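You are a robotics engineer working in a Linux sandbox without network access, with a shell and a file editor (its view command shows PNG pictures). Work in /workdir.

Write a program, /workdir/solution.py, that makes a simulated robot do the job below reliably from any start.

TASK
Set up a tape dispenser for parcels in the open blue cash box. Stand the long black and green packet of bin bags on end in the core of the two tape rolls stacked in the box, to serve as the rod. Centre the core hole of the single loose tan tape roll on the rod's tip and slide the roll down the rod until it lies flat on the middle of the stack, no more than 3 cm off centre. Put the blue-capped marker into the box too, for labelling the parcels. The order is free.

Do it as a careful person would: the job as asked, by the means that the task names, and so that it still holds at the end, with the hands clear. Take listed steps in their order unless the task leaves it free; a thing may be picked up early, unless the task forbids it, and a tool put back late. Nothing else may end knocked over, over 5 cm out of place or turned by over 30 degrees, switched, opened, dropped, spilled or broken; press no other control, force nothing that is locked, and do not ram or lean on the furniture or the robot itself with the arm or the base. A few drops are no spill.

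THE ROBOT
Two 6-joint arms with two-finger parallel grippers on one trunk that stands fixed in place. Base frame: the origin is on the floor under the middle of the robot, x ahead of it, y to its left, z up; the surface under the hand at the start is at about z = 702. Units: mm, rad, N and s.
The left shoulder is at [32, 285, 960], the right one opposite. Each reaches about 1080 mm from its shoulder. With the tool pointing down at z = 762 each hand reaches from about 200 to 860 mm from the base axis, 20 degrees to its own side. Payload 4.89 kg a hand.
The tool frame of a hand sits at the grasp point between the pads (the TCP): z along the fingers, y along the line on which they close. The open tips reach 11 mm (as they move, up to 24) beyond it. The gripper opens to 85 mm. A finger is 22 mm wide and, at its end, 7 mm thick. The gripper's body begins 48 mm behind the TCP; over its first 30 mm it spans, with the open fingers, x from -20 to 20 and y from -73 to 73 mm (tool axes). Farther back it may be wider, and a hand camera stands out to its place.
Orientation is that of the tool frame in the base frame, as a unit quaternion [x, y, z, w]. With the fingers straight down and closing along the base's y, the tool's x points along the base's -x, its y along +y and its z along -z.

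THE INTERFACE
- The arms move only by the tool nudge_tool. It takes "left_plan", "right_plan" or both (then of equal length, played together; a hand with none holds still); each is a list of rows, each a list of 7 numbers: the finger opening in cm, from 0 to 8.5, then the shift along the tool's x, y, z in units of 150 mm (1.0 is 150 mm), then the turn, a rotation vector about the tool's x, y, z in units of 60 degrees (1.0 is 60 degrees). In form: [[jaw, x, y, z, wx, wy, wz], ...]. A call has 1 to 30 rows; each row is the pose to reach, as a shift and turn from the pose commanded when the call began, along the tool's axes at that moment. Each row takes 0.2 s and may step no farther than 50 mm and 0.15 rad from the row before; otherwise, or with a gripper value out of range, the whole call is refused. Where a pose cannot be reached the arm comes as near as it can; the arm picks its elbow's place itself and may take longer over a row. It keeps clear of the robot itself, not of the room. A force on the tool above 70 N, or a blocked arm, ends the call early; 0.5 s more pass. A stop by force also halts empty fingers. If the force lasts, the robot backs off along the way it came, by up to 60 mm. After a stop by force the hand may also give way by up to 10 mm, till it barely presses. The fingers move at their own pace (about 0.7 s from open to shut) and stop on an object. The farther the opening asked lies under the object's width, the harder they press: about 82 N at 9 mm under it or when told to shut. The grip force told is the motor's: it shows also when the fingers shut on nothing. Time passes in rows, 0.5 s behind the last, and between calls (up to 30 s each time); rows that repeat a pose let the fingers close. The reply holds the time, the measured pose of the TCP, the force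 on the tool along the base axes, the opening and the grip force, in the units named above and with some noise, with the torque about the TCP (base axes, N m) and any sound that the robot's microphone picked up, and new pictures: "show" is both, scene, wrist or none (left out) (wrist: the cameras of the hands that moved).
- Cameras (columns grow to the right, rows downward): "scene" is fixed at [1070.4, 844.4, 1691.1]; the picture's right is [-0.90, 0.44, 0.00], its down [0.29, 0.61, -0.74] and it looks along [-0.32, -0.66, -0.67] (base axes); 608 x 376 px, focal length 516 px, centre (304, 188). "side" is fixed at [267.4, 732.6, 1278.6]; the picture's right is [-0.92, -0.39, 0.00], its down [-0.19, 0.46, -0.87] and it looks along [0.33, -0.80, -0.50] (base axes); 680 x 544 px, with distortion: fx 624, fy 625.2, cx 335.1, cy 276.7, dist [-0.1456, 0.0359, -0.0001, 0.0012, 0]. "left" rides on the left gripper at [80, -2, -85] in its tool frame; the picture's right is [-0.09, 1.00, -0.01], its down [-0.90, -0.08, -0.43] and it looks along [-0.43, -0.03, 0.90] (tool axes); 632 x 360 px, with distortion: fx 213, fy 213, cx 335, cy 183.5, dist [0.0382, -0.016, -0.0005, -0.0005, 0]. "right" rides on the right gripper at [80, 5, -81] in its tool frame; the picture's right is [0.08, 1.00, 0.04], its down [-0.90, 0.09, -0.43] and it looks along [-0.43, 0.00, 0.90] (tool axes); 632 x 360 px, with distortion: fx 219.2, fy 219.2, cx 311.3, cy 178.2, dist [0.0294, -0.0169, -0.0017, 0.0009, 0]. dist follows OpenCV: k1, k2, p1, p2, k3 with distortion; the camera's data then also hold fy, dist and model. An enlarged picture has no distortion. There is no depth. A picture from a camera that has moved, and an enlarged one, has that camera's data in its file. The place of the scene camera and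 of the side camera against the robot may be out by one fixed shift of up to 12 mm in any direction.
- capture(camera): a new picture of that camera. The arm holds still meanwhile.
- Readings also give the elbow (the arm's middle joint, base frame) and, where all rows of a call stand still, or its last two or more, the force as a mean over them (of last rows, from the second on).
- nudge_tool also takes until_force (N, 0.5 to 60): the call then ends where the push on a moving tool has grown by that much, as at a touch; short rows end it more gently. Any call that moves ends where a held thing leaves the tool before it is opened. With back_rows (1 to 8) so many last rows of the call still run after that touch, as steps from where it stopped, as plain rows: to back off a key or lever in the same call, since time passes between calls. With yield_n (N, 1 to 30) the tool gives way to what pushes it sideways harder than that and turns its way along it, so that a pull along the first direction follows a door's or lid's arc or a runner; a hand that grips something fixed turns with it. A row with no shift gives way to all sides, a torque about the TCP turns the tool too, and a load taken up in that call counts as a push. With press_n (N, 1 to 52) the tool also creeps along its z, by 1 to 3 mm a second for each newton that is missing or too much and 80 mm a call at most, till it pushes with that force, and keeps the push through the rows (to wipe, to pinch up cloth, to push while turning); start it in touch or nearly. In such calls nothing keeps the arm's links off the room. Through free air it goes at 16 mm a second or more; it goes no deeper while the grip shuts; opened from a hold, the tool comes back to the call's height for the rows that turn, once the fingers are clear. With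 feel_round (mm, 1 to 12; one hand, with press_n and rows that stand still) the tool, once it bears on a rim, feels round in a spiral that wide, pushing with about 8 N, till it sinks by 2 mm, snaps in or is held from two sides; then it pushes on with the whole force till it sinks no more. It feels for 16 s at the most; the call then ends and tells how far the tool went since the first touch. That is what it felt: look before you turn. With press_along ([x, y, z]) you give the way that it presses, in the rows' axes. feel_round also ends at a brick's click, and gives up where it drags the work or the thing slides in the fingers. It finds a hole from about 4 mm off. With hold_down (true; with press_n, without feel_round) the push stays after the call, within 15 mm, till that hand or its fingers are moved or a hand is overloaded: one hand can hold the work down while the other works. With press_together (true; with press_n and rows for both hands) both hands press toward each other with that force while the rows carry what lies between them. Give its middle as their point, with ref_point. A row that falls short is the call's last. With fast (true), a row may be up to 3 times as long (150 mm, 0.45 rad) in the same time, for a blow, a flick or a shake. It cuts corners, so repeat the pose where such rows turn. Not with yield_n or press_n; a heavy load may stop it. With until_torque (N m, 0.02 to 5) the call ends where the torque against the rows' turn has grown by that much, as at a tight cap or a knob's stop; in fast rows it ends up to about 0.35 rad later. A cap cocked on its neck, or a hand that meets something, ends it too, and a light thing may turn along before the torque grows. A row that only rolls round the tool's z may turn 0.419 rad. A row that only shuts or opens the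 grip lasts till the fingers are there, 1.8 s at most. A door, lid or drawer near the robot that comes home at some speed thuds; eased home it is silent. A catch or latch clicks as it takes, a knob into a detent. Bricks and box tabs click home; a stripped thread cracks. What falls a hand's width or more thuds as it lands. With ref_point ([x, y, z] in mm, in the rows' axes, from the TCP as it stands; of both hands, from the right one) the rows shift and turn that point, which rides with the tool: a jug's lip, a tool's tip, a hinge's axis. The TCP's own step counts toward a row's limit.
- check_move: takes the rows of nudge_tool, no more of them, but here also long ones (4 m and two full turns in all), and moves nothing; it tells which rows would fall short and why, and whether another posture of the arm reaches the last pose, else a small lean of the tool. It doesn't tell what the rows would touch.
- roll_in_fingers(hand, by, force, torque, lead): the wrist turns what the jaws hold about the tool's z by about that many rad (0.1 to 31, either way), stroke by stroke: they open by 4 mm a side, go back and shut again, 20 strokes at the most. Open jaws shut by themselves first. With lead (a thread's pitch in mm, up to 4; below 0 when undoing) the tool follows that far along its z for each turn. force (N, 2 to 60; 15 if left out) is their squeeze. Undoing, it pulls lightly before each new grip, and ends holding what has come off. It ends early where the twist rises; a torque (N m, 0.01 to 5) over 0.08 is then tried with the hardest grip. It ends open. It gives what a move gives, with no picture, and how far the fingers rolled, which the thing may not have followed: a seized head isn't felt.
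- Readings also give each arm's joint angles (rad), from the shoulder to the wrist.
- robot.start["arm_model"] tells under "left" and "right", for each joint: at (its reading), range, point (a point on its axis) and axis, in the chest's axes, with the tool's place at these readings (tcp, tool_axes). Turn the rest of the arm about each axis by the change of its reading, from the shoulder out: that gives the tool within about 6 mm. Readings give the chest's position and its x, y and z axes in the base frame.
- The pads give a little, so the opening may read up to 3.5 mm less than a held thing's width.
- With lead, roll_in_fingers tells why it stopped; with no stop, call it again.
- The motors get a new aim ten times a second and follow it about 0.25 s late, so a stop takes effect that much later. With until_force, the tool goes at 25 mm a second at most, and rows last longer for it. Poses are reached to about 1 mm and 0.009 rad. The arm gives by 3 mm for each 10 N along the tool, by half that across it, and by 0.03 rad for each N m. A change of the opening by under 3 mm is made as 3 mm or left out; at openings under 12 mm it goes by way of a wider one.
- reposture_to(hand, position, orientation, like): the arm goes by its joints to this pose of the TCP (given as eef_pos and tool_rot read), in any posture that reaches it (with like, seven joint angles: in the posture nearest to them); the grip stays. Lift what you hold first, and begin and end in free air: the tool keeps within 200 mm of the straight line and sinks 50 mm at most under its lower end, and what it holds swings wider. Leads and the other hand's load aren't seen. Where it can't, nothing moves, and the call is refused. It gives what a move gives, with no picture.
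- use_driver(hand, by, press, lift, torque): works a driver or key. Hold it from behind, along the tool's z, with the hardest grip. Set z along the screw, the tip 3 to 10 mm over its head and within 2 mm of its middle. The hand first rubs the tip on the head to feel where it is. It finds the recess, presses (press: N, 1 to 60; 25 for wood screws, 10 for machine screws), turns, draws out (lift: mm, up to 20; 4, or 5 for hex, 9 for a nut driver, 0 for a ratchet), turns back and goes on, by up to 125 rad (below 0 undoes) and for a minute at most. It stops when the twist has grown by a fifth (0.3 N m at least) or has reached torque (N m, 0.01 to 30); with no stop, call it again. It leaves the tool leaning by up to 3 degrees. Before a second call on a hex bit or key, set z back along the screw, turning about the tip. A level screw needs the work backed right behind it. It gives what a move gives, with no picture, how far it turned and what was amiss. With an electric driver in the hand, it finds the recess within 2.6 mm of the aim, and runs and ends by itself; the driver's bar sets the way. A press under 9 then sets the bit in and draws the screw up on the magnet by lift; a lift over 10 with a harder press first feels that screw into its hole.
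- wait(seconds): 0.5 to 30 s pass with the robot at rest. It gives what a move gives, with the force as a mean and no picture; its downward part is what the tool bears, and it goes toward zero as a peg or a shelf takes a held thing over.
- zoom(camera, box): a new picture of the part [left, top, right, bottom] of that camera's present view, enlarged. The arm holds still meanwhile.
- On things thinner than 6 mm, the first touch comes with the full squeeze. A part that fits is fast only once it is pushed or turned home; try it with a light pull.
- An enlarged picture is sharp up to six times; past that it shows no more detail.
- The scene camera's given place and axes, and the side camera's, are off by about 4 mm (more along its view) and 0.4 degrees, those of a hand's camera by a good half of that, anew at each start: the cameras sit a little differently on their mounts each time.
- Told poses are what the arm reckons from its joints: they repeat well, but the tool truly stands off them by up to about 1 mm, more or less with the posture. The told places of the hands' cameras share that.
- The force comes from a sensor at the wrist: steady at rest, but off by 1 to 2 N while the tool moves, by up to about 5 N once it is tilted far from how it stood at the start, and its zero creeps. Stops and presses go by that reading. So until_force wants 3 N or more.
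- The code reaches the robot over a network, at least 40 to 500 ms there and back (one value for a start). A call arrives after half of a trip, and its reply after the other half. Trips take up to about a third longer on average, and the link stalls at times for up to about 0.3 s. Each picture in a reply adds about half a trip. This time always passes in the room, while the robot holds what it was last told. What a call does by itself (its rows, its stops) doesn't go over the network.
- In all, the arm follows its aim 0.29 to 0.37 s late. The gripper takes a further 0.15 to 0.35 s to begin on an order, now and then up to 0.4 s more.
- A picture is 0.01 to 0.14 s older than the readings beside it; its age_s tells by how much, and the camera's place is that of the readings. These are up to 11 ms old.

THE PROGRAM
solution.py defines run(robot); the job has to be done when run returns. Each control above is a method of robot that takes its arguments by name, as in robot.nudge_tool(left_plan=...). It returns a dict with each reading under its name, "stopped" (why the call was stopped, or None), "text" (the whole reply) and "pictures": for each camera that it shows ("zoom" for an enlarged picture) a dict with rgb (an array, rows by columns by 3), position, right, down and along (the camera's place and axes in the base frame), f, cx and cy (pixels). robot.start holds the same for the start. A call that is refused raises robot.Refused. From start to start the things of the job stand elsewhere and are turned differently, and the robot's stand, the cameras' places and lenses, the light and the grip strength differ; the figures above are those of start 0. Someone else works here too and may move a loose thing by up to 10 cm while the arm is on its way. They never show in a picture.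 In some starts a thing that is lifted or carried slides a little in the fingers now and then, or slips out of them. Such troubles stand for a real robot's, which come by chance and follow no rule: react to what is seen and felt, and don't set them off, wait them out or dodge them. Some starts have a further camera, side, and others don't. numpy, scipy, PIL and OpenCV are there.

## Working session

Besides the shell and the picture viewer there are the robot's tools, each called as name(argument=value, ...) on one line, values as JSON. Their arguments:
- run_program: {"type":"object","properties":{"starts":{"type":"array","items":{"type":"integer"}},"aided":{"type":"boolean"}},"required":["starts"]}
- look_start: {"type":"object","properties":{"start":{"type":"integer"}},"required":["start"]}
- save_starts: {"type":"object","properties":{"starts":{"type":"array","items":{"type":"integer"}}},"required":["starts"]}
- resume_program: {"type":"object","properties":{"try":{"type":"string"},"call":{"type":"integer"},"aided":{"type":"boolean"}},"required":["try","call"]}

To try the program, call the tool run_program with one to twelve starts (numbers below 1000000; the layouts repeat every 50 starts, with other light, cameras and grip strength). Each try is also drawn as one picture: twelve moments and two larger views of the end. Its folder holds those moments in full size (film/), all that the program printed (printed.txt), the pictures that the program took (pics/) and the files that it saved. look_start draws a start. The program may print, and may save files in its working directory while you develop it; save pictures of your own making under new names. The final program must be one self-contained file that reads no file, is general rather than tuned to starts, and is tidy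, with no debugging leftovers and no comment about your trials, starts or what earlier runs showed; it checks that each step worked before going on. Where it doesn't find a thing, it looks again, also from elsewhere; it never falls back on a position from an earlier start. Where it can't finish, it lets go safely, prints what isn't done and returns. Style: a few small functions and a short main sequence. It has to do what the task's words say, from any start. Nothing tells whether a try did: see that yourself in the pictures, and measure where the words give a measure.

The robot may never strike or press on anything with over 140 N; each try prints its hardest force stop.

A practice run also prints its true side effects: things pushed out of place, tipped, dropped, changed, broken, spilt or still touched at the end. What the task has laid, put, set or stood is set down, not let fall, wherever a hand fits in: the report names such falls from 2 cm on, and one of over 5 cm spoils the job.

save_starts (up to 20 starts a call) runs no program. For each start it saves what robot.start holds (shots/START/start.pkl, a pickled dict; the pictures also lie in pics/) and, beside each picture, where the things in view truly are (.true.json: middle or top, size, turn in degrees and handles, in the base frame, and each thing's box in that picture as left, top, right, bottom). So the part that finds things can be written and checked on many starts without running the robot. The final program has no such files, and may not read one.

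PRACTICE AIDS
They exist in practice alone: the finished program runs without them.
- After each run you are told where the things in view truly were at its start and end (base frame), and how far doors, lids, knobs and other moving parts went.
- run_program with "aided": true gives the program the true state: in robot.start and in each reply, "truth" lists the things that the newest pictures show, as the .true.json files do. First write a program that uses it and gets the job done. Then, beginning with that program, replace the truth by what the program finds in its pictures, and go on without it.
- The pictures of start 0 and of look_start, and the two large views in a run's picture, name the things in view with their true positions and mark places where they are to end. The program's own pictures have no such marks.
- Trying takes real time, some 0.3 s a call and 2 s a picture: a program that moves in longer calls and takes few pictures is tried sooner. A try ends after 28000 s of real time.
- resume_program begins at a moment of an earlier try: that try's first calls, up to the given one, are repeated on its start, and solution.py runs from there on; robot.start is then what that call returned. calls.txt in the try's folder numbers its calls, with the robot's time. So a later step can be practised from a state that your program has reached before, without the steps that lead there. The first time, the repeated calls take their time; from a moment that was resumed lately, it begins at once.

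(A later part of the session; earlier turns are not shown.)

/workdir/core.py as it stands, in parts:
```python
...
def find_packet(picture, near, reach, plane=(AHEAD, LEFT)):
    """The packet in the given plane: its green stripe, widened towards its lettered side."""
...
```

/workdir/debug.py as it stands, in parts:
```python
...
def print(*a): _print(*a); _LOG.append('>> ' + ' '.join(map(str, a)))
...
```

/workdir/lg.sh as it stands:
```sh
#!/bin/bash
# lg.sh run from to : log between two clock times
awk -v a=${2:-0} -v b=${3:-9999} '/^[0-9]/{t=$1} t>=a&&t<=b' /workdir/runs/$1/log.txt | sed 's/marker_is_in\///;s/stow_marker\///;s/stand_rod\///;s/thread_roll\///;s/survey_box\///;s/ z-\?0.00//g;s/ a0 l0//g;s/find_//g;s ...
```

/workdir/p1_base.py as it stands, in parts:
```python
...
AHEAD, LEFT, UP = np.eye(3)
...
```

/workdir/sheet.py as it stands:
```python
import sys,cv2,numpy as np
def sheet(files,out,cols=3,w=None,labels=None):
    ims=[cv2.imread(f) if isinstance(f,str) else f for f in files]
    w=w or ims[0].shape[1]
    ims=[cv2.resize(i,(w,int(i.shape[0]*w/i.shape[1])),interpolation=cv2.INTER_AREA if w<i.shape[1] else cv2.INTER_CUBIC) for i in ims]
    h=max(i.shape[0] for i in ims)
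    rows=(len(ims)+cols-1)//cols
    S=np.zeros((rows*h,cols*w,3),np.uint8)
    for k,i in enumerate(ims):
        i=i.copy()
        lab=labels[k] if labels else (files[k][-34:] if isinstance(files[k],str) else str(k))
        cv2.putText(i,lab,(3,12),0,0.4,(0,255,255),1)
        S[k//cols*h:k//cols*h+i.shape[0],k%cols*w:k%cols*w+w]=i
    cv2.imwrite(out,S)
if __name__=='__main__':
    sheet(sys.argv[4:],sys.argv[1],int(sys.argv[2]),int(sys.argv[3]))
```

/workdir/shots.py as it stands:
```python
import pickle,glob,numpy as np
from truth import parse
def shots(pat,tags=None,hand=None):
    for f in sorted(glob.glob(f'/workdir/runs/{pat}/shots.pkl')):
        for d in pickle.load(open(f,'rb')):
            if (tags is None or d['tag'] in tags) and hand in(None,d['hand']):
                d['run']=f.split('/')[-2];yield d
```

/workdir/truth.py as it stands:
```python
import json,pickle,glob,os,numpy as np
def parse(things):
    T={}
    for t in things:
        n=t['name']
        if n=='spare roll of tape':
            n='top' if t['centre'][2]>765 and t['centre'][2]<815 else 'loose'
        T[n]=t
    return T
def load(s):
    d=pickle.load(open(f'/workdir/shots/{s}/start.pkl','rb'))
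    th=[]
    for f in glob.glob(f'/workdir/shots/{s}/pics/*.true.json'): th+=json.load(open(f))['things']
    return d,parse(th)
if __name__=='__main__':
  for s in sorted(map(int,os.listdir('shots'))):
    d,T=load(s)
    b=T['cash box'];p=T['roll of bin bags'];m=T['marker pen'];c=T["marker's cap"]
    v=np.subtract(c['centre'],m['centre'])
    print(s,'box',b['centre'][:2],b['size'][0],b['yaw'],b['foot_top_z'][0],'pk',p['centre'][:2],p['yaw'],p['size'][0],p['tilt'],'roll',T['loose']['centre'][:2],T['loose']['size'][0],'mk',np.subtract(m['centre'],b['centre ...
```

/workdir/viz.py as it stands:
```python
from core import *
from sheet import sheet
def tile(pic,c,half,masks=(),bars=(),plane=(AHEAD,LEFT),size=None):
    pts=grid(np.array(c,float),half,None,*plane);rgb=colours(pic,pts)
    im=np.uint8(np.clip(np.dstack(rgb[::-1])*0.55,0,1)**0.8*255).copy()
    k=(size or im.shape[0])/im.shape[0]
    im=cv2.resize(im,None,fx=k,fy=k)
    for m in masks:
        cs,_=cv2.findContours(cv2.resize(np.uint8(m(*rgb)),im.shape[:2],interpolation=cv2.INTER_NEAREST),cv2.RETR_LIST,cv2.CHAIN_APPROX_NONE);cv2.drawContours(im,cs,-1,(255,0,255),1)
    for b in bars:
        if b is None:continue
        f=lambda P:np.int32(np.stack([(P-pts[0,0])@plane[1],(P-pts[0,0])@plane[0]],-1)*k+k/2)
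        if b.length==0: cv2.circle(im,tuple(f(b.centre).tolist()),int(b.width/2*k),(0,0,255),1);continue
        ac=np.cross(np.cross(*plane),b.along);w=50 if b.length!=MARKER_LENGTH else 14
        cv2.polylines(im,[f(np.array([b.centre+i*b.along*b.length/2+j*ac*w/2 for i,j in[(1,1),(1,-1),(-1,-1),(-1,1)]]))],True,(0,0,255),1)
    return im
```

run_program(starts=[3,4,9,10,11,12,13,14], aided=true)

```text
start 3: the program ran to its end; ended at 335 s after 173 calls; force stops 0; side effects: none; picture: runs/013_start3/film.png
truly, at the start (base frame, mm): roll of bin bags middle [695.0, -159.0, 726.0], turned 92.0 degrees; cash box middle [658.0, 144.0, 727.0], turned -94.0 degrees; spare roll of tape middle [671.0, -335.0, 730.0], turned -20.0 degrees; spare roll of tape middle [666.0, 144.0, 790.0], turned 86.0 degrees; marker pen middle [668.0, 322.0, 707.0], turned 19.0 degrees; cash box's key middle [581.0, 142.0, 731.0], turned to -0.0 degrees (shut 0.0, open 90.0); marker's cap middle [650.0, 372.0, 707.0], turned 19.0 degrees; stapler arm middle [653.0, 453.0, 743.0], turned to -0.0 degrees (shut 0.0, open 9.0); roll of packing tape middle [666.0, 144.0, 732.0], turned 86.0 degrees; stapler middle [654.0, 454.0, 717.0], turned -148.0 degrees; cash box's lid middle [780.0, 137.0, 827.0], turned to 105.0 degrees (shut 0.0, open 105.0)
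truly, at the end (base frame, mm): roll of bin bags middle [679.0, 135.0, 793.0], turned 114.0 degrees; cash box middle [658.0, 144.0, 727.0], turned -94.0 degrees; spare roll of tape middle [670.0, 138.0, 848.0], turned -14.0 degrees; spare roll of tape middle [671.0, 141.0, 790.0], turned 86.0 degrees; marker pen middle [663.0, 209.0, 710.0], turned 86.0 degrees; stapler arm middle [653.0, 453.0, 743.0], turned to -0.0 degrees (shut 0.0, open 9.0); stapler middle [654.0, 454.0, 717.0], turned -148.0 degrees; cash box's lid middle [780.0, 137.0, 827.0], turned to 105.0 degrees (shut 0.0, open 105.0); marker's cap middle [610.0, 212.0, 710.0], turned 86.0 degrees; roll of packing tape middle [667.0, 143.0, 732.0], turned 86.0 degrees; cash box's key middle [581.0, 142.0, 731.0], turned to -0.0 degrees (shut 0.0, open 90.0)
truly, parts that move: cash box's key turns from 0 (shut) to 90 (open) degrees: -0 at the start, -0 to -0 on the way, -0 at the end; stapler arm turns from 0 (shut) to 9 (open) degrees: -0 at the start, -0 to -0 on the way, -0 at the end; cash box's lid turns from 0 (shut) to 105 (open) degrees: 105 at the start, 105 to 105 on the way, 105 at the end
Setback: it slipped out of the fingers
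Setback: it slipped out of the fingers
Setback: it slipped out of the fingers

start 4: the program ran to its end; ended at 297 s after 181 calls; force stops 0; side effects: none; picture: runs/013_start4/film.png
truly, at the start (base frame, mm): roll of bin bags middle [625.0, -28.0, 720.0], turned 116.0 degrees; cash box middle [670.0, 213.0, 721.0], turned -85.0 degrees; spare roll of tape middle [832.0, -343.0, 724.0], turned 110.0 degrees; spare roll of tape middle [678.0, 214.0, 785.0], turned 95.0 degrees; marker pen middle [656.0, 388.0, 701.0], turned 26.0 degrees; cash box's lid middle [791.0, 223.0, 820.0], turned to 105.0 degrees (shut 0.0, open 105.0); stapler arm middle [601.0, 516.0, 733.0], turned to -0.0 degrees (shut 0.0, open 9.0); marker's cap middle [632.0, 436.0, 701.0], turned 26.0 degrees; roll of packing tape middle [678.0, 214.0, 727.0], turned 95.0 degrees; stapler middle [602.0, 517.0, 710.0], turned -125.0 degrees; cash box's key middle [595.0, 201.0, 725.0], turned to -0.0 degrees (shut 0.0, open 90.0)
truly, at the end (base frame, mm): roll of bin bags middle [691.0, 214.0, 787.0], turned -175.0 degrees; cash box middle [670.0, 213.0, 721.0], turned -85.0 degrees; spare roll of tape middle [685.0, 212.0, 843.0], turned 102.0 degrees; spare roll of tape middle [682.0, 213.0, 785.0], turned 95.0 degrees; marker pen middle [666.0, 276.0, 704.0], turned 94.0 degrees; stapler arm middle [601.0, 516.0, 733.0], turned to -0.0 degrees (shut 0.0, open 9.0); cash box's lid middle [791.0, 223.0, 820.0], turned to 105.0 degrees (shut 0.0, open 105.0); stapler middle [602.0, 517.0, 710.0], turned -125.0 degrees; cash box's key middle [595.0, 201.0, 725.0], turned to -0.0 degrees (shut 0.0, open 90.0); roll of packing tape middle [678.0, 214.0,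 727.0], turned 95.0 degrees; marker's cap middle [613.0, 272.0, 704.0], turned 94.0 degrees
truly, parts that move: cash box's lid turns from 0 (shut) to 105 (open) degrees: 105 at the start, 105 to 105 on the way, 105 at the end; stapler arm turns from 0 (shut) to 9 (open) degrees: -0 at the start, -0 to -0 on the way, -0 at the end; cash box's key turns from 0 (shut) to 90 (open) degrees: -0 at the start, -0 to -0 on the way, -0 at the end
Setback: it slipped out of the fingers
Setback: it slipped out of the fingers
Setback: it slipped out of the fingers

start 9: the program ran to its end; ended at 324 s after 262 calls; force stops 0; side effects: none; picture: runs/013_start9/film.png
truly, at the start (base frame, mm): roll of bin bags middle [765.0, -65.0, 724.0], turned -173.0 degrees; cash box middle [666.0, 200.0, 725.0], turned -86.0 degrees; spare roll of tape middle [766.0, -228.0, 728.0], turned -157.0 degrees; spare roll of tape middle [674.0, 201.0, 789.0], turned 94.0 degrees; marker pen middle [653.0, 375.0, 705.0], turned 26.0 degrees; cash box's lid middle [787.0, 209.0, 824.0], turned to 105.0 degrees (shut 0.0, open 105.0); marker's cap middle [630.0, 423.0, 705.0], turned 26.0 degrees; stapler arm middle [647.0, 543.0, 743.0], turned to -0.0 degrees (shut 0.0, open 9.0); cash box's key middle [591.0, 188.0, 729.0], turned to -0.0 degrees (shut 0.0, open 90.0); roll of packing tape middle [674.0, 201.0, 731.0], turned 94.0 degrees; stapler middle [649.0, 543.0, 716.0], turned 169.0 degrees
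truly, at the end (base frame, mm): roll of bin bags middle [765.0, -65.0, 724.0], turned -173.0 degrees; cash box middle [666.0, 200.0, 725.0], turned -86.0 degrees; spare roll of tape middle [766.0, -228.0, 728.0], turned -157.0 degrees; spare roll of tape middle [674.0, 201.0, 789.0], turned 94.0 degrees; marker pen middle [663.0, 264.0, 708.0], turned 93.0 degrees; stapler arm middle [647.0, 543.0, 743.0], turned to -0.0 degrees (shut 0.0, open 9.0); cash box's lid middle [787.0, 209.0, 824.0], turned to 105.0 degrees (shut 0.0, open 105.0); stapler middle [649.0, 543.0, 716.0], turned 169.0 degrees; cash box's key middle [591.0, 188.0, 729.0], turned to -0.0 degrees (shut 0.0, open 90.0); roll of packing tape middle [674.0, 201.0, 731.0], turned 94.0 degrees; marker's cap middle [610.0, 260.0, 708.0], turned 93.0 degrees
truly, parts that move: cash box's lid turns from 0 (shut) to 105 (open) degrees: 105 at the start, 105 to 105 on the way, 105 at the end; stapler arm turns from 0 (shut) to 9 (open) degrees: -0 at the start, -0 to -0 on the way, -0 at the end; cash box's key turns from 0 (shut) to 90 (open) degrees: -0 at the start, -0 to -0 on the way, -0 at the end
Setback: the packet is out of reach
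Setback: the packet is out of reach
Setback: the packet is out of reach
Setback: the packet is out of reach
Setback: the packet is out of reach
Setback: the packet is out of reach
Setback: the packet is out of reach
Setback: the packet is out of reach
Setback: the packet is out of reach
Setback: the packet is out of reach
Setback: the packet is out of reach
Setback: the packet is out of reach
Setback: the packet is out of reach
Setback: the packet is out of reach
Setback: the packet is out of reach
Setback: the packet is out of reach
Not done: the packet does not stand in the stack, and the roll is not on it.

start 10: the program ran to its end; ended at 240 s after 134 calls; force stops 0; side effects: none; picture: runs/013_start10/film.png
truly, at the start (base frame, mm): roll of bin bags middle [605.0, -369.0, 717.0], turned 92.0 degrees; cash box middle [712.0, 64.0, 718.0], turned -96.0 degrees; spare roll of tape middle [707.0, -538.0, 720.0], turned -106.0 degrees; spare roll of tape middle [720.0, 63.0, 781.0], turned 84.0 degrees; marker pen middle [728.0, 237.0, 698.0], turned -51.0 degrees; cash box's key middle [634.0, 65.0, 722.0], turned to -0.0 degrees (shut 0.0, open 90.0); cash box's lid middle [834.0, 51.0, 818.0], turned to 105.0 degrees (shut 0.0, open 105.0); roll of packing tape middle [720.0, 63.0, 723.0], turned 84.0 degrees; marker's cap middle [693.0, 279.0, 698.0], turned -51.0 degrees; stapler arm middle [749.0, 364.0, 732.0], turned to -0.0 degrees (shut 0.0, open 9.0); stapler middle [750.0, 363.0, 707.0], turned 147.0 degrees
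truly, at the end (base frame, mm): roll of bin bags middle [711.0, 63.0, 783.0], turned -2.0 degrees; cash box middle [712.0, 64.0, 718.0], turned -96.0 degrees; spare roll of tape middle [713.0, 63.0, 839.0], turned -103.0 degrees; spare roll of tape middle [719.0, 63.0, 781.0], turned 84.0 degrees; marker pen middle [720.0, 126.0, 701.0], turned -96.0 degrees; stapler arm middle [749.0, 364.0, 732.0], turned to -0.0 degrees (shut 0.0, open 9.0); stapler middle [750.0, 363.0, 707.0], turned 147.0 degrees; cash box's lid middle [834.0, 51.0, 818.0], turned to 105.0 degrees (shut 0.0, open 105.0); marker's cap middle [666.0, 132.0, 701.0], turned -96.0 degrees; roll of packing tape middle [720.0, 63.0, 723.0], turned 84.0 degrees; cash box's key middle [634.0, 65.0, 722.0], turned to -0.0 degrees (shut 0.0, open 90.0); striped scarf middle [1078.0, -347.0, 837.0], its own corners [[918.0, -335.0, 811.0], [1012.0, -202.0, 801.0], [1012.0, -200.0, 817.0], [914.0, -334.0, 832.0]], 26% lying open
truly, parts that move: cash box's key turns from 0 (shut) to 90 (open) degrees: -0 at the start, -0 to -0 on the way, -0 at the end; cash box's lid turns from 0 (shut) to 105 (open) degrees: 105 at the start, 105 to 105 on the way, 105 at the end; stapler arm turns from 0 (shut) to 9 (open) degrees: -0 at the start, -0 to -0 on the way, -0 at the end
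Setback: the marker has been moved

start 11: the program ran to its end; ended at 246 s after 141 calls; force stops 0; side effects: none; picture: runs/013_start11/film.png
truly, at the start (base frame, mm): roll of bin bags middle [655.0, -175.0, 721.0], turned 179.0 degrees; cash box middle [699.0, 87.0, 722.0], turned -97.0 degrees; spare roll of tape middle [645.0, -656.0, 725.0], turned -160.0 degrees; spare roll of tape middle [707.0, 86.0, 786.0], turned 83.0 degrees; marker pen middle [719.0, 265.0, 702.0], turned 16.0 degrees; cash box's lid middle [820.0, 72.0, 822.0], turned to 105.0 degrees (shut 0.0, open 105.0); marker's cap middle [703.0, 317.0, 702.0], turned 16.0 degrees; roll of packing tape middle [707.0, 86.0, 728.0], turned 83.0 degrees; cash box's key middle [622.0, 89.0, 726.0], turned to -0.0 degrees (shut 0.0, open 90.0); stapler arm middle [670.0, 443.0, 736.0], turned to -0.0 degrees (shut 0.0, open 9.0); stapler middle [671.0, 442.0, 711.0], turned 163.0 degrees; striped scarf middle [1058.0, -331.0, 841.0], its own corners [[899.0, -316.0, 815.0], [995.0, -184.0, 806.0], [994.0, -182.0, 821.0], [894.0, -315.0, 837.0]], 26% lying open
truly, at the end (base frame, mm): roll of bin bags middle [724.0, 83.0, 789.0], turned 178.0 degrees; cash box middle [699.0, 87.0, 722.0], turned -97.0 degrees; spare roll of tape middle [719.0, 79.0, 844.0], turned -145.0 degrees; spare roll of tape middle [715.0, 83.0, 786.0], turned 84.0 degrees; marker pen middle [707.0, 149.0, 705.0], turned 82.0 degrees; stapler arm middle [670.0, 443.0, 736.0], turned to -0.0 degrees (shut 0.0, open 9.0); cash box's lid middle [820.0, 72.0, 822.0], turned to 105.0 degrees (shut 0.0, open 105.0); stapler middle [671.0, 442.0, 711.0], turned 163.0 degrees; marker's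 cap middle [654.0, 156.0, 705.0], turned 82.0 degrees; roll of packing tape middle [711.0, 84.0, 728.0], turned 84.0 degrees; cash box's key middle [622.0, 89.0, 726.0], turned to -0.0 degrees (shut 0.0, open 90.0); striped scarf middle [1058.0, -331.0, 841.0], its own corners [[899.0, -316.0, 815.0], [995.0, -184.0, 806.0], [994.0, -182.0, 821.0], [894.0, -315.0, 837.0]], 26% lying open; folded pyjama trousers middle [1039.0, -348.0, 801.0]; clear plastic bag middle [1064.0, -356.0, 787.0]
truly, parts that move: cash box's lid turns from 0 (shut) to 105 (open) degrees: 105 at the start, 105 to 105 on the way, 105 at the end; cash box's key turns from 0 (shut) to 90 (open) degrees: -0 at the start, -0 to -0 on the way, -0 at the end; stapler arm turns from 0 (shut) to 9 (open) degrees: -0 at the start, -0 to -0 on the way, -0 at the end
Setback: it slipped out of the fingers

start 12: the program ran to its end; ended at 1184 s after 521 calls; force stops 0; side effects: none; picture: runs/013_start12/film.png
truly, at the start (base frame, mm): roll of bin bags middle [703.0, -266.0, 732.0], turned -78.0 degrees; cash box middle [636.0, 154.0, 733.0], turned -89.0 degrees; spare roll of tape middle [568.0, -532.0, 735.0], turned -30.0 degrees; spare roll of tape middle [646.0, 154.0, 796.0], turned 91.0 degrees; marker pen middle [630.0, 326.0, 712.0], turned -46.0 degrees; cash box's key middle [556.0, 146.0, 738.0], turned to -0.0 degrees (shut 0.0, open 90.0); cash box's lid middle [765.0, 156.0, 838.0], turned to 105.0 degrees (shut 0.0, open 105.0); roll of packing tape middle [645.0, 154.0, 738.0], turned 91.0 degrees; marker's cap middle [589.0, 366.0, 713.0], turned -46.0 degrees; stapler arm middle [636.0, 452.0, 745.0], turned to -0.0 degrees (shut 0.0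, open 9.0); stapler middle [637.0, 452.0, 721.0], turned -174.0 degrees; striped scarf middle [1048.0, -212.0, 851.0], its own corners [[888.0, -218.0, 825.0], [966.0, -75.0, 815.0], [965.0, -73.0, 831.0], [884.0, -218.0, 847.0]], 26% lying open; folded pyjama trousers middle [1032.0, -231.0, 811.0]; folded vest middle [1060.0, -230.0, 836.0]; clear plastic bag middle [1058.0, -236.0, 797.0]
truly, at the end (base frame, mm): roll of bin bags middle [749.0, -236.0, 732.0], turned -58.0 degrees; cash box middle [636.0, 154.0, 733.0], turned -89.0 degrees; spare roll of tape middle [568.0, -532.0, 735.0], turned -30.0 degrees; spare roll of tape middle [656.0, 150.0, 796.0], turned 91.0 degrees; marker pen middle [641.0, 219.0, 715.0], turned 90.0 degrees; stapler arm middle [636.0, 452.0, 745.0], turned to -0.0 degrees (shut 0.0, open 9.0); cash box's lid middle [765.0, 156.0, 838.0], turned to 105.0 degrees (shut 0.0, open 105.0); stapler middle [637.0, 452.0, 721.0], turned -174.0 degrees; marker's cap middle [585.0, 218.0, 716.0], turned 90.0 degrees; cash box's key middle [556.0, 146.0, 738.0], turned to -0.0 degrees (shut 0.0, open 90.0); roll of packing tape middle [646.0, 154.0, 738.0], turned 91.0 degrees
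truly, parts that move: cash box's key turns from 0 (shut) to 90 (open) degrees: -0 at the start, -0 to -0 on the way, -0 at the end; cash box's lid turns from 0 (shut) to 105 (open) degrees: 105 at the start, 105 to 105 on the way, 105 at the end; stapler arm turns from 0 (shut) to 9 (open) degrees: -0 at the start, -0 to -0 on the way, -0 at the end
Setback: something is in the way
Setback: something is in the way
Setback: something is in the way
Setback: something is in the way
Setback: something is in the way
Setback: something is in the way
Setback: something is in the way
Setback: something is in the way
Setback: something is in the way
Setback: something is in the way
Setback: something is in the way
Setback: something is in the way
Setback: something is in the way
Setback: something is in the way
Setback: something is in the way
Setback: something is in the way
Not done: the packet does not stand in the stack, and the roll is not on it.

start 13: the program ran to its end; ended at 370 s after 263 calls; force stops 0; side effects: none; picture: runs/013_start13/film.png
truly, at the start (base frame, mm): roll of bin bags middle [801.0, -177.0, 722.0], turned -4.0 degrees; cash box middle [714.0, 132.0, 724.0], turned -88.0 degrees; spare roll of tape middle [759.0, -498.0, 726.0], turned 80.0 degrees; spare roll of tape middle [722.0, 133.0, 787.0], turned 92.0 degrees; marker pen middle [707.0, 310.0, 703.0], turned 24.0 degrees; cash box's lid middle [836.0, 137.0, 823.0], turned to 105.0 degrees (shut 0.0, open 105.0); stapler arm middle [699.0, 453.0, 740.0], turned to -0.0 degrees (shut 0.0, open 9.0); marker's cap middle [684.0, 359.0, 704.0], turned 24.0 degrees; roll of packing tape middle [722.0, 133.0, 729.0], turned 92.0 degrees; cash box's key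 middle [637.0, 123.0, 728.0], turned to -0.0 degrees (shut 0.0, open 90.0); stapler middle [700.0, 452.0, 714.0], turned 143.0 degrees
truly, at the end (base frame, mm): roll of bin bags middle [801.0, -177.0, 722.0], turned -4.0 degrees; cash box middle [714.0, 132.0, 724.0], turned -88.0 degrees; spare roll of tape middle [759.0, -498.0, 726.0], turned 80.0 degrees; spare roll of tape middle [722.0, 133.0, 787.0], turned 92.0 degrees; marker pen middle [712.0, 195.0, 706.0], turned 91.0 degrees; stapler arm middle [699.0, 453.0, 740.0], turned to -0.0 degrees (shut 0.0, open 9.0); cash box's lid middle [836.0, 137.0, 823.0], turned to 105.0 degrees (shut 0.0, open 105.0); stapler middle [700.0, 452.0, 714.0], turned 143.0 degrees; cash box's key middle [637.0, 123.0, 728.0], turned to -0.0 degrees (shut 0.0, open 90.0); marker's cap middle [658.0, 194.0, 707.0], turned 91.0 degrees; roll of packing tape middle [722.0, 133.0, 729.0], turned 92.0 degrees
truly, parts that move: cash box's lid turns from 0 (shut) to 105 (open) degrees: 105 at the start, 105 to 105 on the way, 105 at the end; stapler arm turns from 0 (shut) to 9 (open) degrees: -0 at the start, -0 to -0 on the way, -0 at the end; cash box's key turns from 0 (shut) to 90 (open) degrees: -0 at the start, -0 to -0 on the way, -0 at the end
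Setback: the packet is out of reach
Setback: the packet is out of reach
Setback: the packet is out of reach
Setback: the packet is out of reach
Setback: the packet is out of reach
Setback: the packet is out of reach
Setback: the packet is out of reach
Setback: the packet is out of reach
Setback: the packet is out of reach
Setback: the packet is out of reach
Setback: the packet is out of reach
Setback: the packet is out of reach
Setback: the packet is out of reach
Setback: the packet is out of reach
Setback: the packet is out of reach
Setback: the packet is out of reach
Not done: the packet does not stand in the stack, and the roll is not on it.

start 14: the program ran to its end; ended at 310 s after 190 calls; force stops 0; side effects: none; picture: runs/013_start14/film.png
truly, at the start (base frame, mm): roll of bin bags middle [752.0, -306.0, 724.0], turned 11.0 degrees; cash box middle [712.0, 110.0, 725.0], turned -96.0 degrees; spare roll of tape middle [570.0, -547.0, 728.0], turned 140.0 degrees; spare roll of tape middle [720.0, 109.0, 789.0], turned 84.0 degrees; marker pen middle [727.0, 286.0, 705.0], turned 175.0 degrees; cash box's lid middle [831.0, 98.0, 823.0], turned to 105.0 degrees (shut 0.0, open 105.0); cash box's key middle [637.0, 111.0, 729.0], turned to -0.0 degrees (shut 0.0, open 90.0); roll of packing tape middle [720.0, 109.0, 731.0], turned 84.0 degrees; marker's cap middle [732.0, 338.0, 706.0], turned 175.0 degrees; stapler arm middle [731.0, 442.0, 740.0], turned to -0.0 degrees (shut 0.0, open 9.0); stapler middle [733.0, 442.0, 715.0], turned 171.0 degrees
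truly, at the end (base frame, mm): roll of bin bags middle [730.0, 111.0, 790.0], turned -3.0 degrees; cash box middle [712.0, 110.0, 725.0], turned -96.0 degrees; spare roll of tape middle [723.0, 113.0, 847.0], turned 146.0 degrees; spare roll of tape middle [721.0, 109.0, 789.0], turned 84.0 degrees; marker pen middle [721.0, 176.0, 708.0], turned -95.0 degrees; stapler arm middle [731.0, 442.0, 740.0], turned to -0.0 degrees (shut 0.0, open 9.0); cash box's lid middle [831.0, 98.0, 823.0], turned to 105.0 degrees (shut 0.0, open 105.0); stapler middle [733.0, 442.0, 715.0], turned 171.0 degrees; marker's cap middle [668.0, 181.0, 708.0], turned -95.0 degrees; roll of packing tape middle [720.0, 109.0, 731.0], turned 84.0 degrees; cash box's key middle [637.0, 111.0, 729.0], turned to -0.0 degrees (shut 0.0, open 90.0); striped scarf middle [1079.0, -301.0, 844.0], its own corners [[920.0, -289.0, 818.0], [1013.0, -155.0, 809.0], [1013.0, -153.0, 824.0], [919.0, -289.0, 835.0]], 26% lying open
truly, parts that move: cash box's lid turns from 0 (shut) to 105 (open) degrees: 105 at the start, 105 to 105 on the way, 105 at the end; cash box's key turns from 0 (shut) to 90 (open) degrees: -0 at the start, -0 to -0 on the way, -0 at the end; stapler arm turns from 0 (shut) to 9 (open) degrees: -0 at the start, -0 to -0 on the way, -0 at the end
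Setback: it slipped out of the fingers
Setback: it slipped out of the fingers
Setback: it slipped out of the fingers
Setback: the packet has been moved
```

```bash
cd /workdir
grep -m6 'check.*choose' runs/013_start9/log.txt | cut -c40-200; echo; grep -m2 'check.*choose' runs/013_start13/log.txt | cut -c40-200; echo; W=140 ./lg.sh 013_start12 60 150 | grep -v -e look_down -e watch -e 'o85' | tail -16; echo; for s in 10 11; do W=150 ./lg.sh 013_start$s | grep -A30 'z1.00\|z-1.00' | grep -v -e look_down -e watch -e o85 -e set_jaw | head -8;  grep -o 'find_ring[^|]*|[^|]*|[^|]*| find_tip \[.*' runs/013_start$s/log.txt | awk -F'|' '{print $1,$4}';  grep -o 'find_ring[^|]*|[^|]*|[^|]*| find_tip None' runs/013_start$s/log.txt | tail -1| awk -F'|' '{print $1,$4}'; done
```

```text
ight hand would fall short: row 1, 2, 3 (row 1: joint 3 at its end (1 is at the shoulder); short by 21.0 mm and 0.052 rad; no clear posture reaches the last po
ight hand would fall short: row 2, 3 (row 2: joint 3 at its end (1 is at the shoulder); short by 63.0 mm and 0.227 rad; no clear posture reaches the last pose 
ight hand would fall short: row 1, 2, 3 (row 1: joint 3 at its end (1 is at the shoulder); short by 21.0 mm and 0.07 rad; no clear posture reaches the last pos
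ight hand would fall short: row 2, 3 (row 2: joint 3 at its end (1 is at the shoulder); short by 18.0 mm and 0.07 rad; no clear posture reaches the last pose f
ight hand would fall short: row 3 (row 3: joint 3 at its end (1 is at the shoulder); short by 38.0 mm and 0.157 rad; no clear posture reaches the last pose fro
ight hand would fall short: row 2, 3 (row 2: joint 3 at its end (1 is at the shoulder); short by 33.0 mm and 0.122 rad; no clear posture reaches the last pose 

ight hand would fall short: row 2, 3 (row 2: joint 3 at its end (1 is at the shoulder); short by 6.0 mm and 0.017 rad; no clear posture reaches the last pose f
ight hand would fall short: row 3 (row 3: joint 3 at its end (1 is at the shoulder); short by 26.0 mm and 0.087 rad; no clear posture reaches the last pose fro

87.0 r pick/grip/set_jaw [718,-313,738] y-78 p28 o49.2 g24 F[-1,-2,2] 
93.5 r stand_by [608,-120,991] y0 p-10 o49.2 g25 F[1,0,-2] 
96.7 r stand_rod [643,151,1001] y0 p-62 o49.2 g25 F[2,0,-2] 
  shot 18 [('roll of b',[649,151,951],102,90)] | packet [645.9,151.4,948.3] a0 z-1.00 l167 w50.8
97.8 r stand_rod [647,150,982] y-0 p-61 o49.2 g24 F[2,2,0] 
101.7 r creep [647,151,908] y0 p-61 o49.2 g24 F[1,1,-1] 
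103.9 r touch_down/creep [658,150,884] y-0 p-59 o49.2 g24 F[1,1,-1] TOUCH
>> Setback: something is in the way
111.8 r recover [719,-313,986] y-78 p28 o49.2 g25 F[1,-1,-1] 
113.9 r recover [718,-313,818] y-78 p28 o49.2 g24 F[0,-1,0] 
120.6 r recover [717,-312,756] y-78 p28 o49.2 g25 F[0,-2,-1] 
123.5 r recover [718,-314,737] y-78 p28 o49.2 g24 F[0,-2,0] TOUCH
125.0 r recover/release/set_jaw [718,-314,737] y-78 p28 o64.4 g0 F[1,-2,0] 
132.6 r rod_stands/stand_by [610,-118,991] y-0 p0 o64.4 g0 F[0,0,1] 
  shot 19 [('roll of b',[707,-265,732],-78,2),('spare rol',[651,152,796],90,0),('roll of p',[646,154,738],91,0)] | ring [654.6,148.9,824.9] 
  shot 20  | packet [711.2,-263.8,731.9] a-78 l189 w17.5

  shot 24 [('roll of b',[719,63,934],-96,90)] | packet [720.2,63.8,924.0] a0 z1.00 l157 w29.8
131.4 r stand_rod [708,63,972] y0 p-64 o47.7 g59 F[0,1,-1] 
135.4 r creep [706,64,897] y-0 p-64 o47.7 g59 F[-1,2,-1] 
137.8 r touch_down/creep [724,63,863] y-0 p-60 o47.7 g60 F[-1,1,-2] 
142.6 r touch_down [723,63,837] y-0 p-60 o47.7 g59 F[0,2,-1] TOUCH
149.6 r stand_rod [660,64,868] y0 p-60 o72.8 g0 F[0,1,2] 
155.1 r rod_stands/stand_by [678,-206,976] y0 p0 o72.8 g0 F[0,-1,0] 
  shot 25 [('roll of b',[711,63,783],-2,99),('spare rol',[719,63,781],84,0)] | ring [715.3,63.8,810.9] w78.3 | box [705.3,63.7,745.9] a-6 l155 w234.4 
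find_ring [715.3, 63.8, 810.9] a0 z0.00 l0 w78.3   find_tip [706.4, 63.4, 877.9]
find_ring [717.3, 63.8, 810.9] a0 z0.00 l0 w78.2   find_tip None
  shot 19 [('roll of b',[709,83,935],148,90)] | packet [706.1,83.7,929.9] a0 z-1.00 l158 w28.0
98.9 r stand_rod [704,82,975] y0 p-62 o47.3 g42 F[-1,2,-4] 
102.8 r creep [704,83,900] y0 p-62 o47.3 g42 F[-1,2,-4] 
105.2 r touch_down/creep [720,82,866] y-0 p-58 o47.3 g41 F[-1,1,-3] 
109.4 r touch_down [720,83,843] y-0 p-58 o47.3 g42 F[-1,2,-1] TOUCH
116.5 r stand_rod [658,83,876] y-0 p-58 o72.4 g0 F[-1,1,-2] 
121.6 r rod_stands/stand_by [667,-187,982] y0 p-0 o72.4 g0 F[0,-1,0] 
  shot 20 [('roll of b',[724,83,789],178,86),('spare rol',[715,83,786],84,0),('roll of p',[711,84,728],84,0)] | ring [716.1,79.8,815.2] w80.3 | box [6
find_ring [716.1, 79.8, 815.2] a0 z0.00 l0 w80.3   find_tip [728.0, 78.9, 882.2]
find_ring [708.2, 82.9, 815.2] a0 z0.00 l0 w80.1   find_tip None
```

```bash
cd /workdir && cat > ev2.py <<'EOF'
from viz import *
from shots import shots
import sys,collections
ims=[];lab=[];n=collections.Counter()
for d in shots(sys.argv[1],hand='left'):
    for name,a in d.get('calls',[]):
        if name=='find_packet' and n[d['run']]<1:
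            n[d['run']]+=1
            pk=[t for t in d['truth'] if t['name']=='roll of bin bags'][0];pl=(-UP,-AHEAD);c=find_packet(d['pic'],*a)
            print(d['run'],c and ((c.centre-pk['centre']).round(),round(c.length-pk['size'][0]),round(c.width),round(np.degrees(np.arctan(c.along[0]/c.along[2])),1).item(),pk['tilt']))
            ims.append(tile(d['pic'],a[0]-UP*15,120,[is_green],[c],pl,240));lab.append(d['run'])
sheet(ims,'my/held.png',6,labels=lab)
EOF
python3 ev2.py '0[01][83]*'
```

```text
008_start0 (array([-1.,  2., -8.]), -21, 53, 0.0, 90)
008_start1 (array([-0., -1., -5.]), -24, 49, 0.0, 90)
008_start3 (array([-2., -1., -9.]), -22, 28, 0.0, 90)
008_start6 (array([-0.,  1., -7.]), -20, 53, -0.0, 90)
008_start7 (array([-3., -2., -4.]), -19, 32, 0.0, 90)
008_start8 (array([ 0.,  0., -6.]), -24, 51, -2.9, 92)
013_start10 (array([  1.,   1., -10.]), -24, 30, 1.7, 90)
013_start11 (array([-3.,  1., -5.]), -22, 28, -0.0, 90)
013_start12 (array([-3.,  0., -3.]), -21, 51, -0.6, 90)
013_start14 (array([  2.,  -1., -15.]), -39, 48, -3.1, 93)
013_start3 (array([-3.,  2., -3.]), 6, 49, -0.9, 89)
013_start4 (array([ 1., -1., -4.]), -17, 35, -11.2, 102)
```

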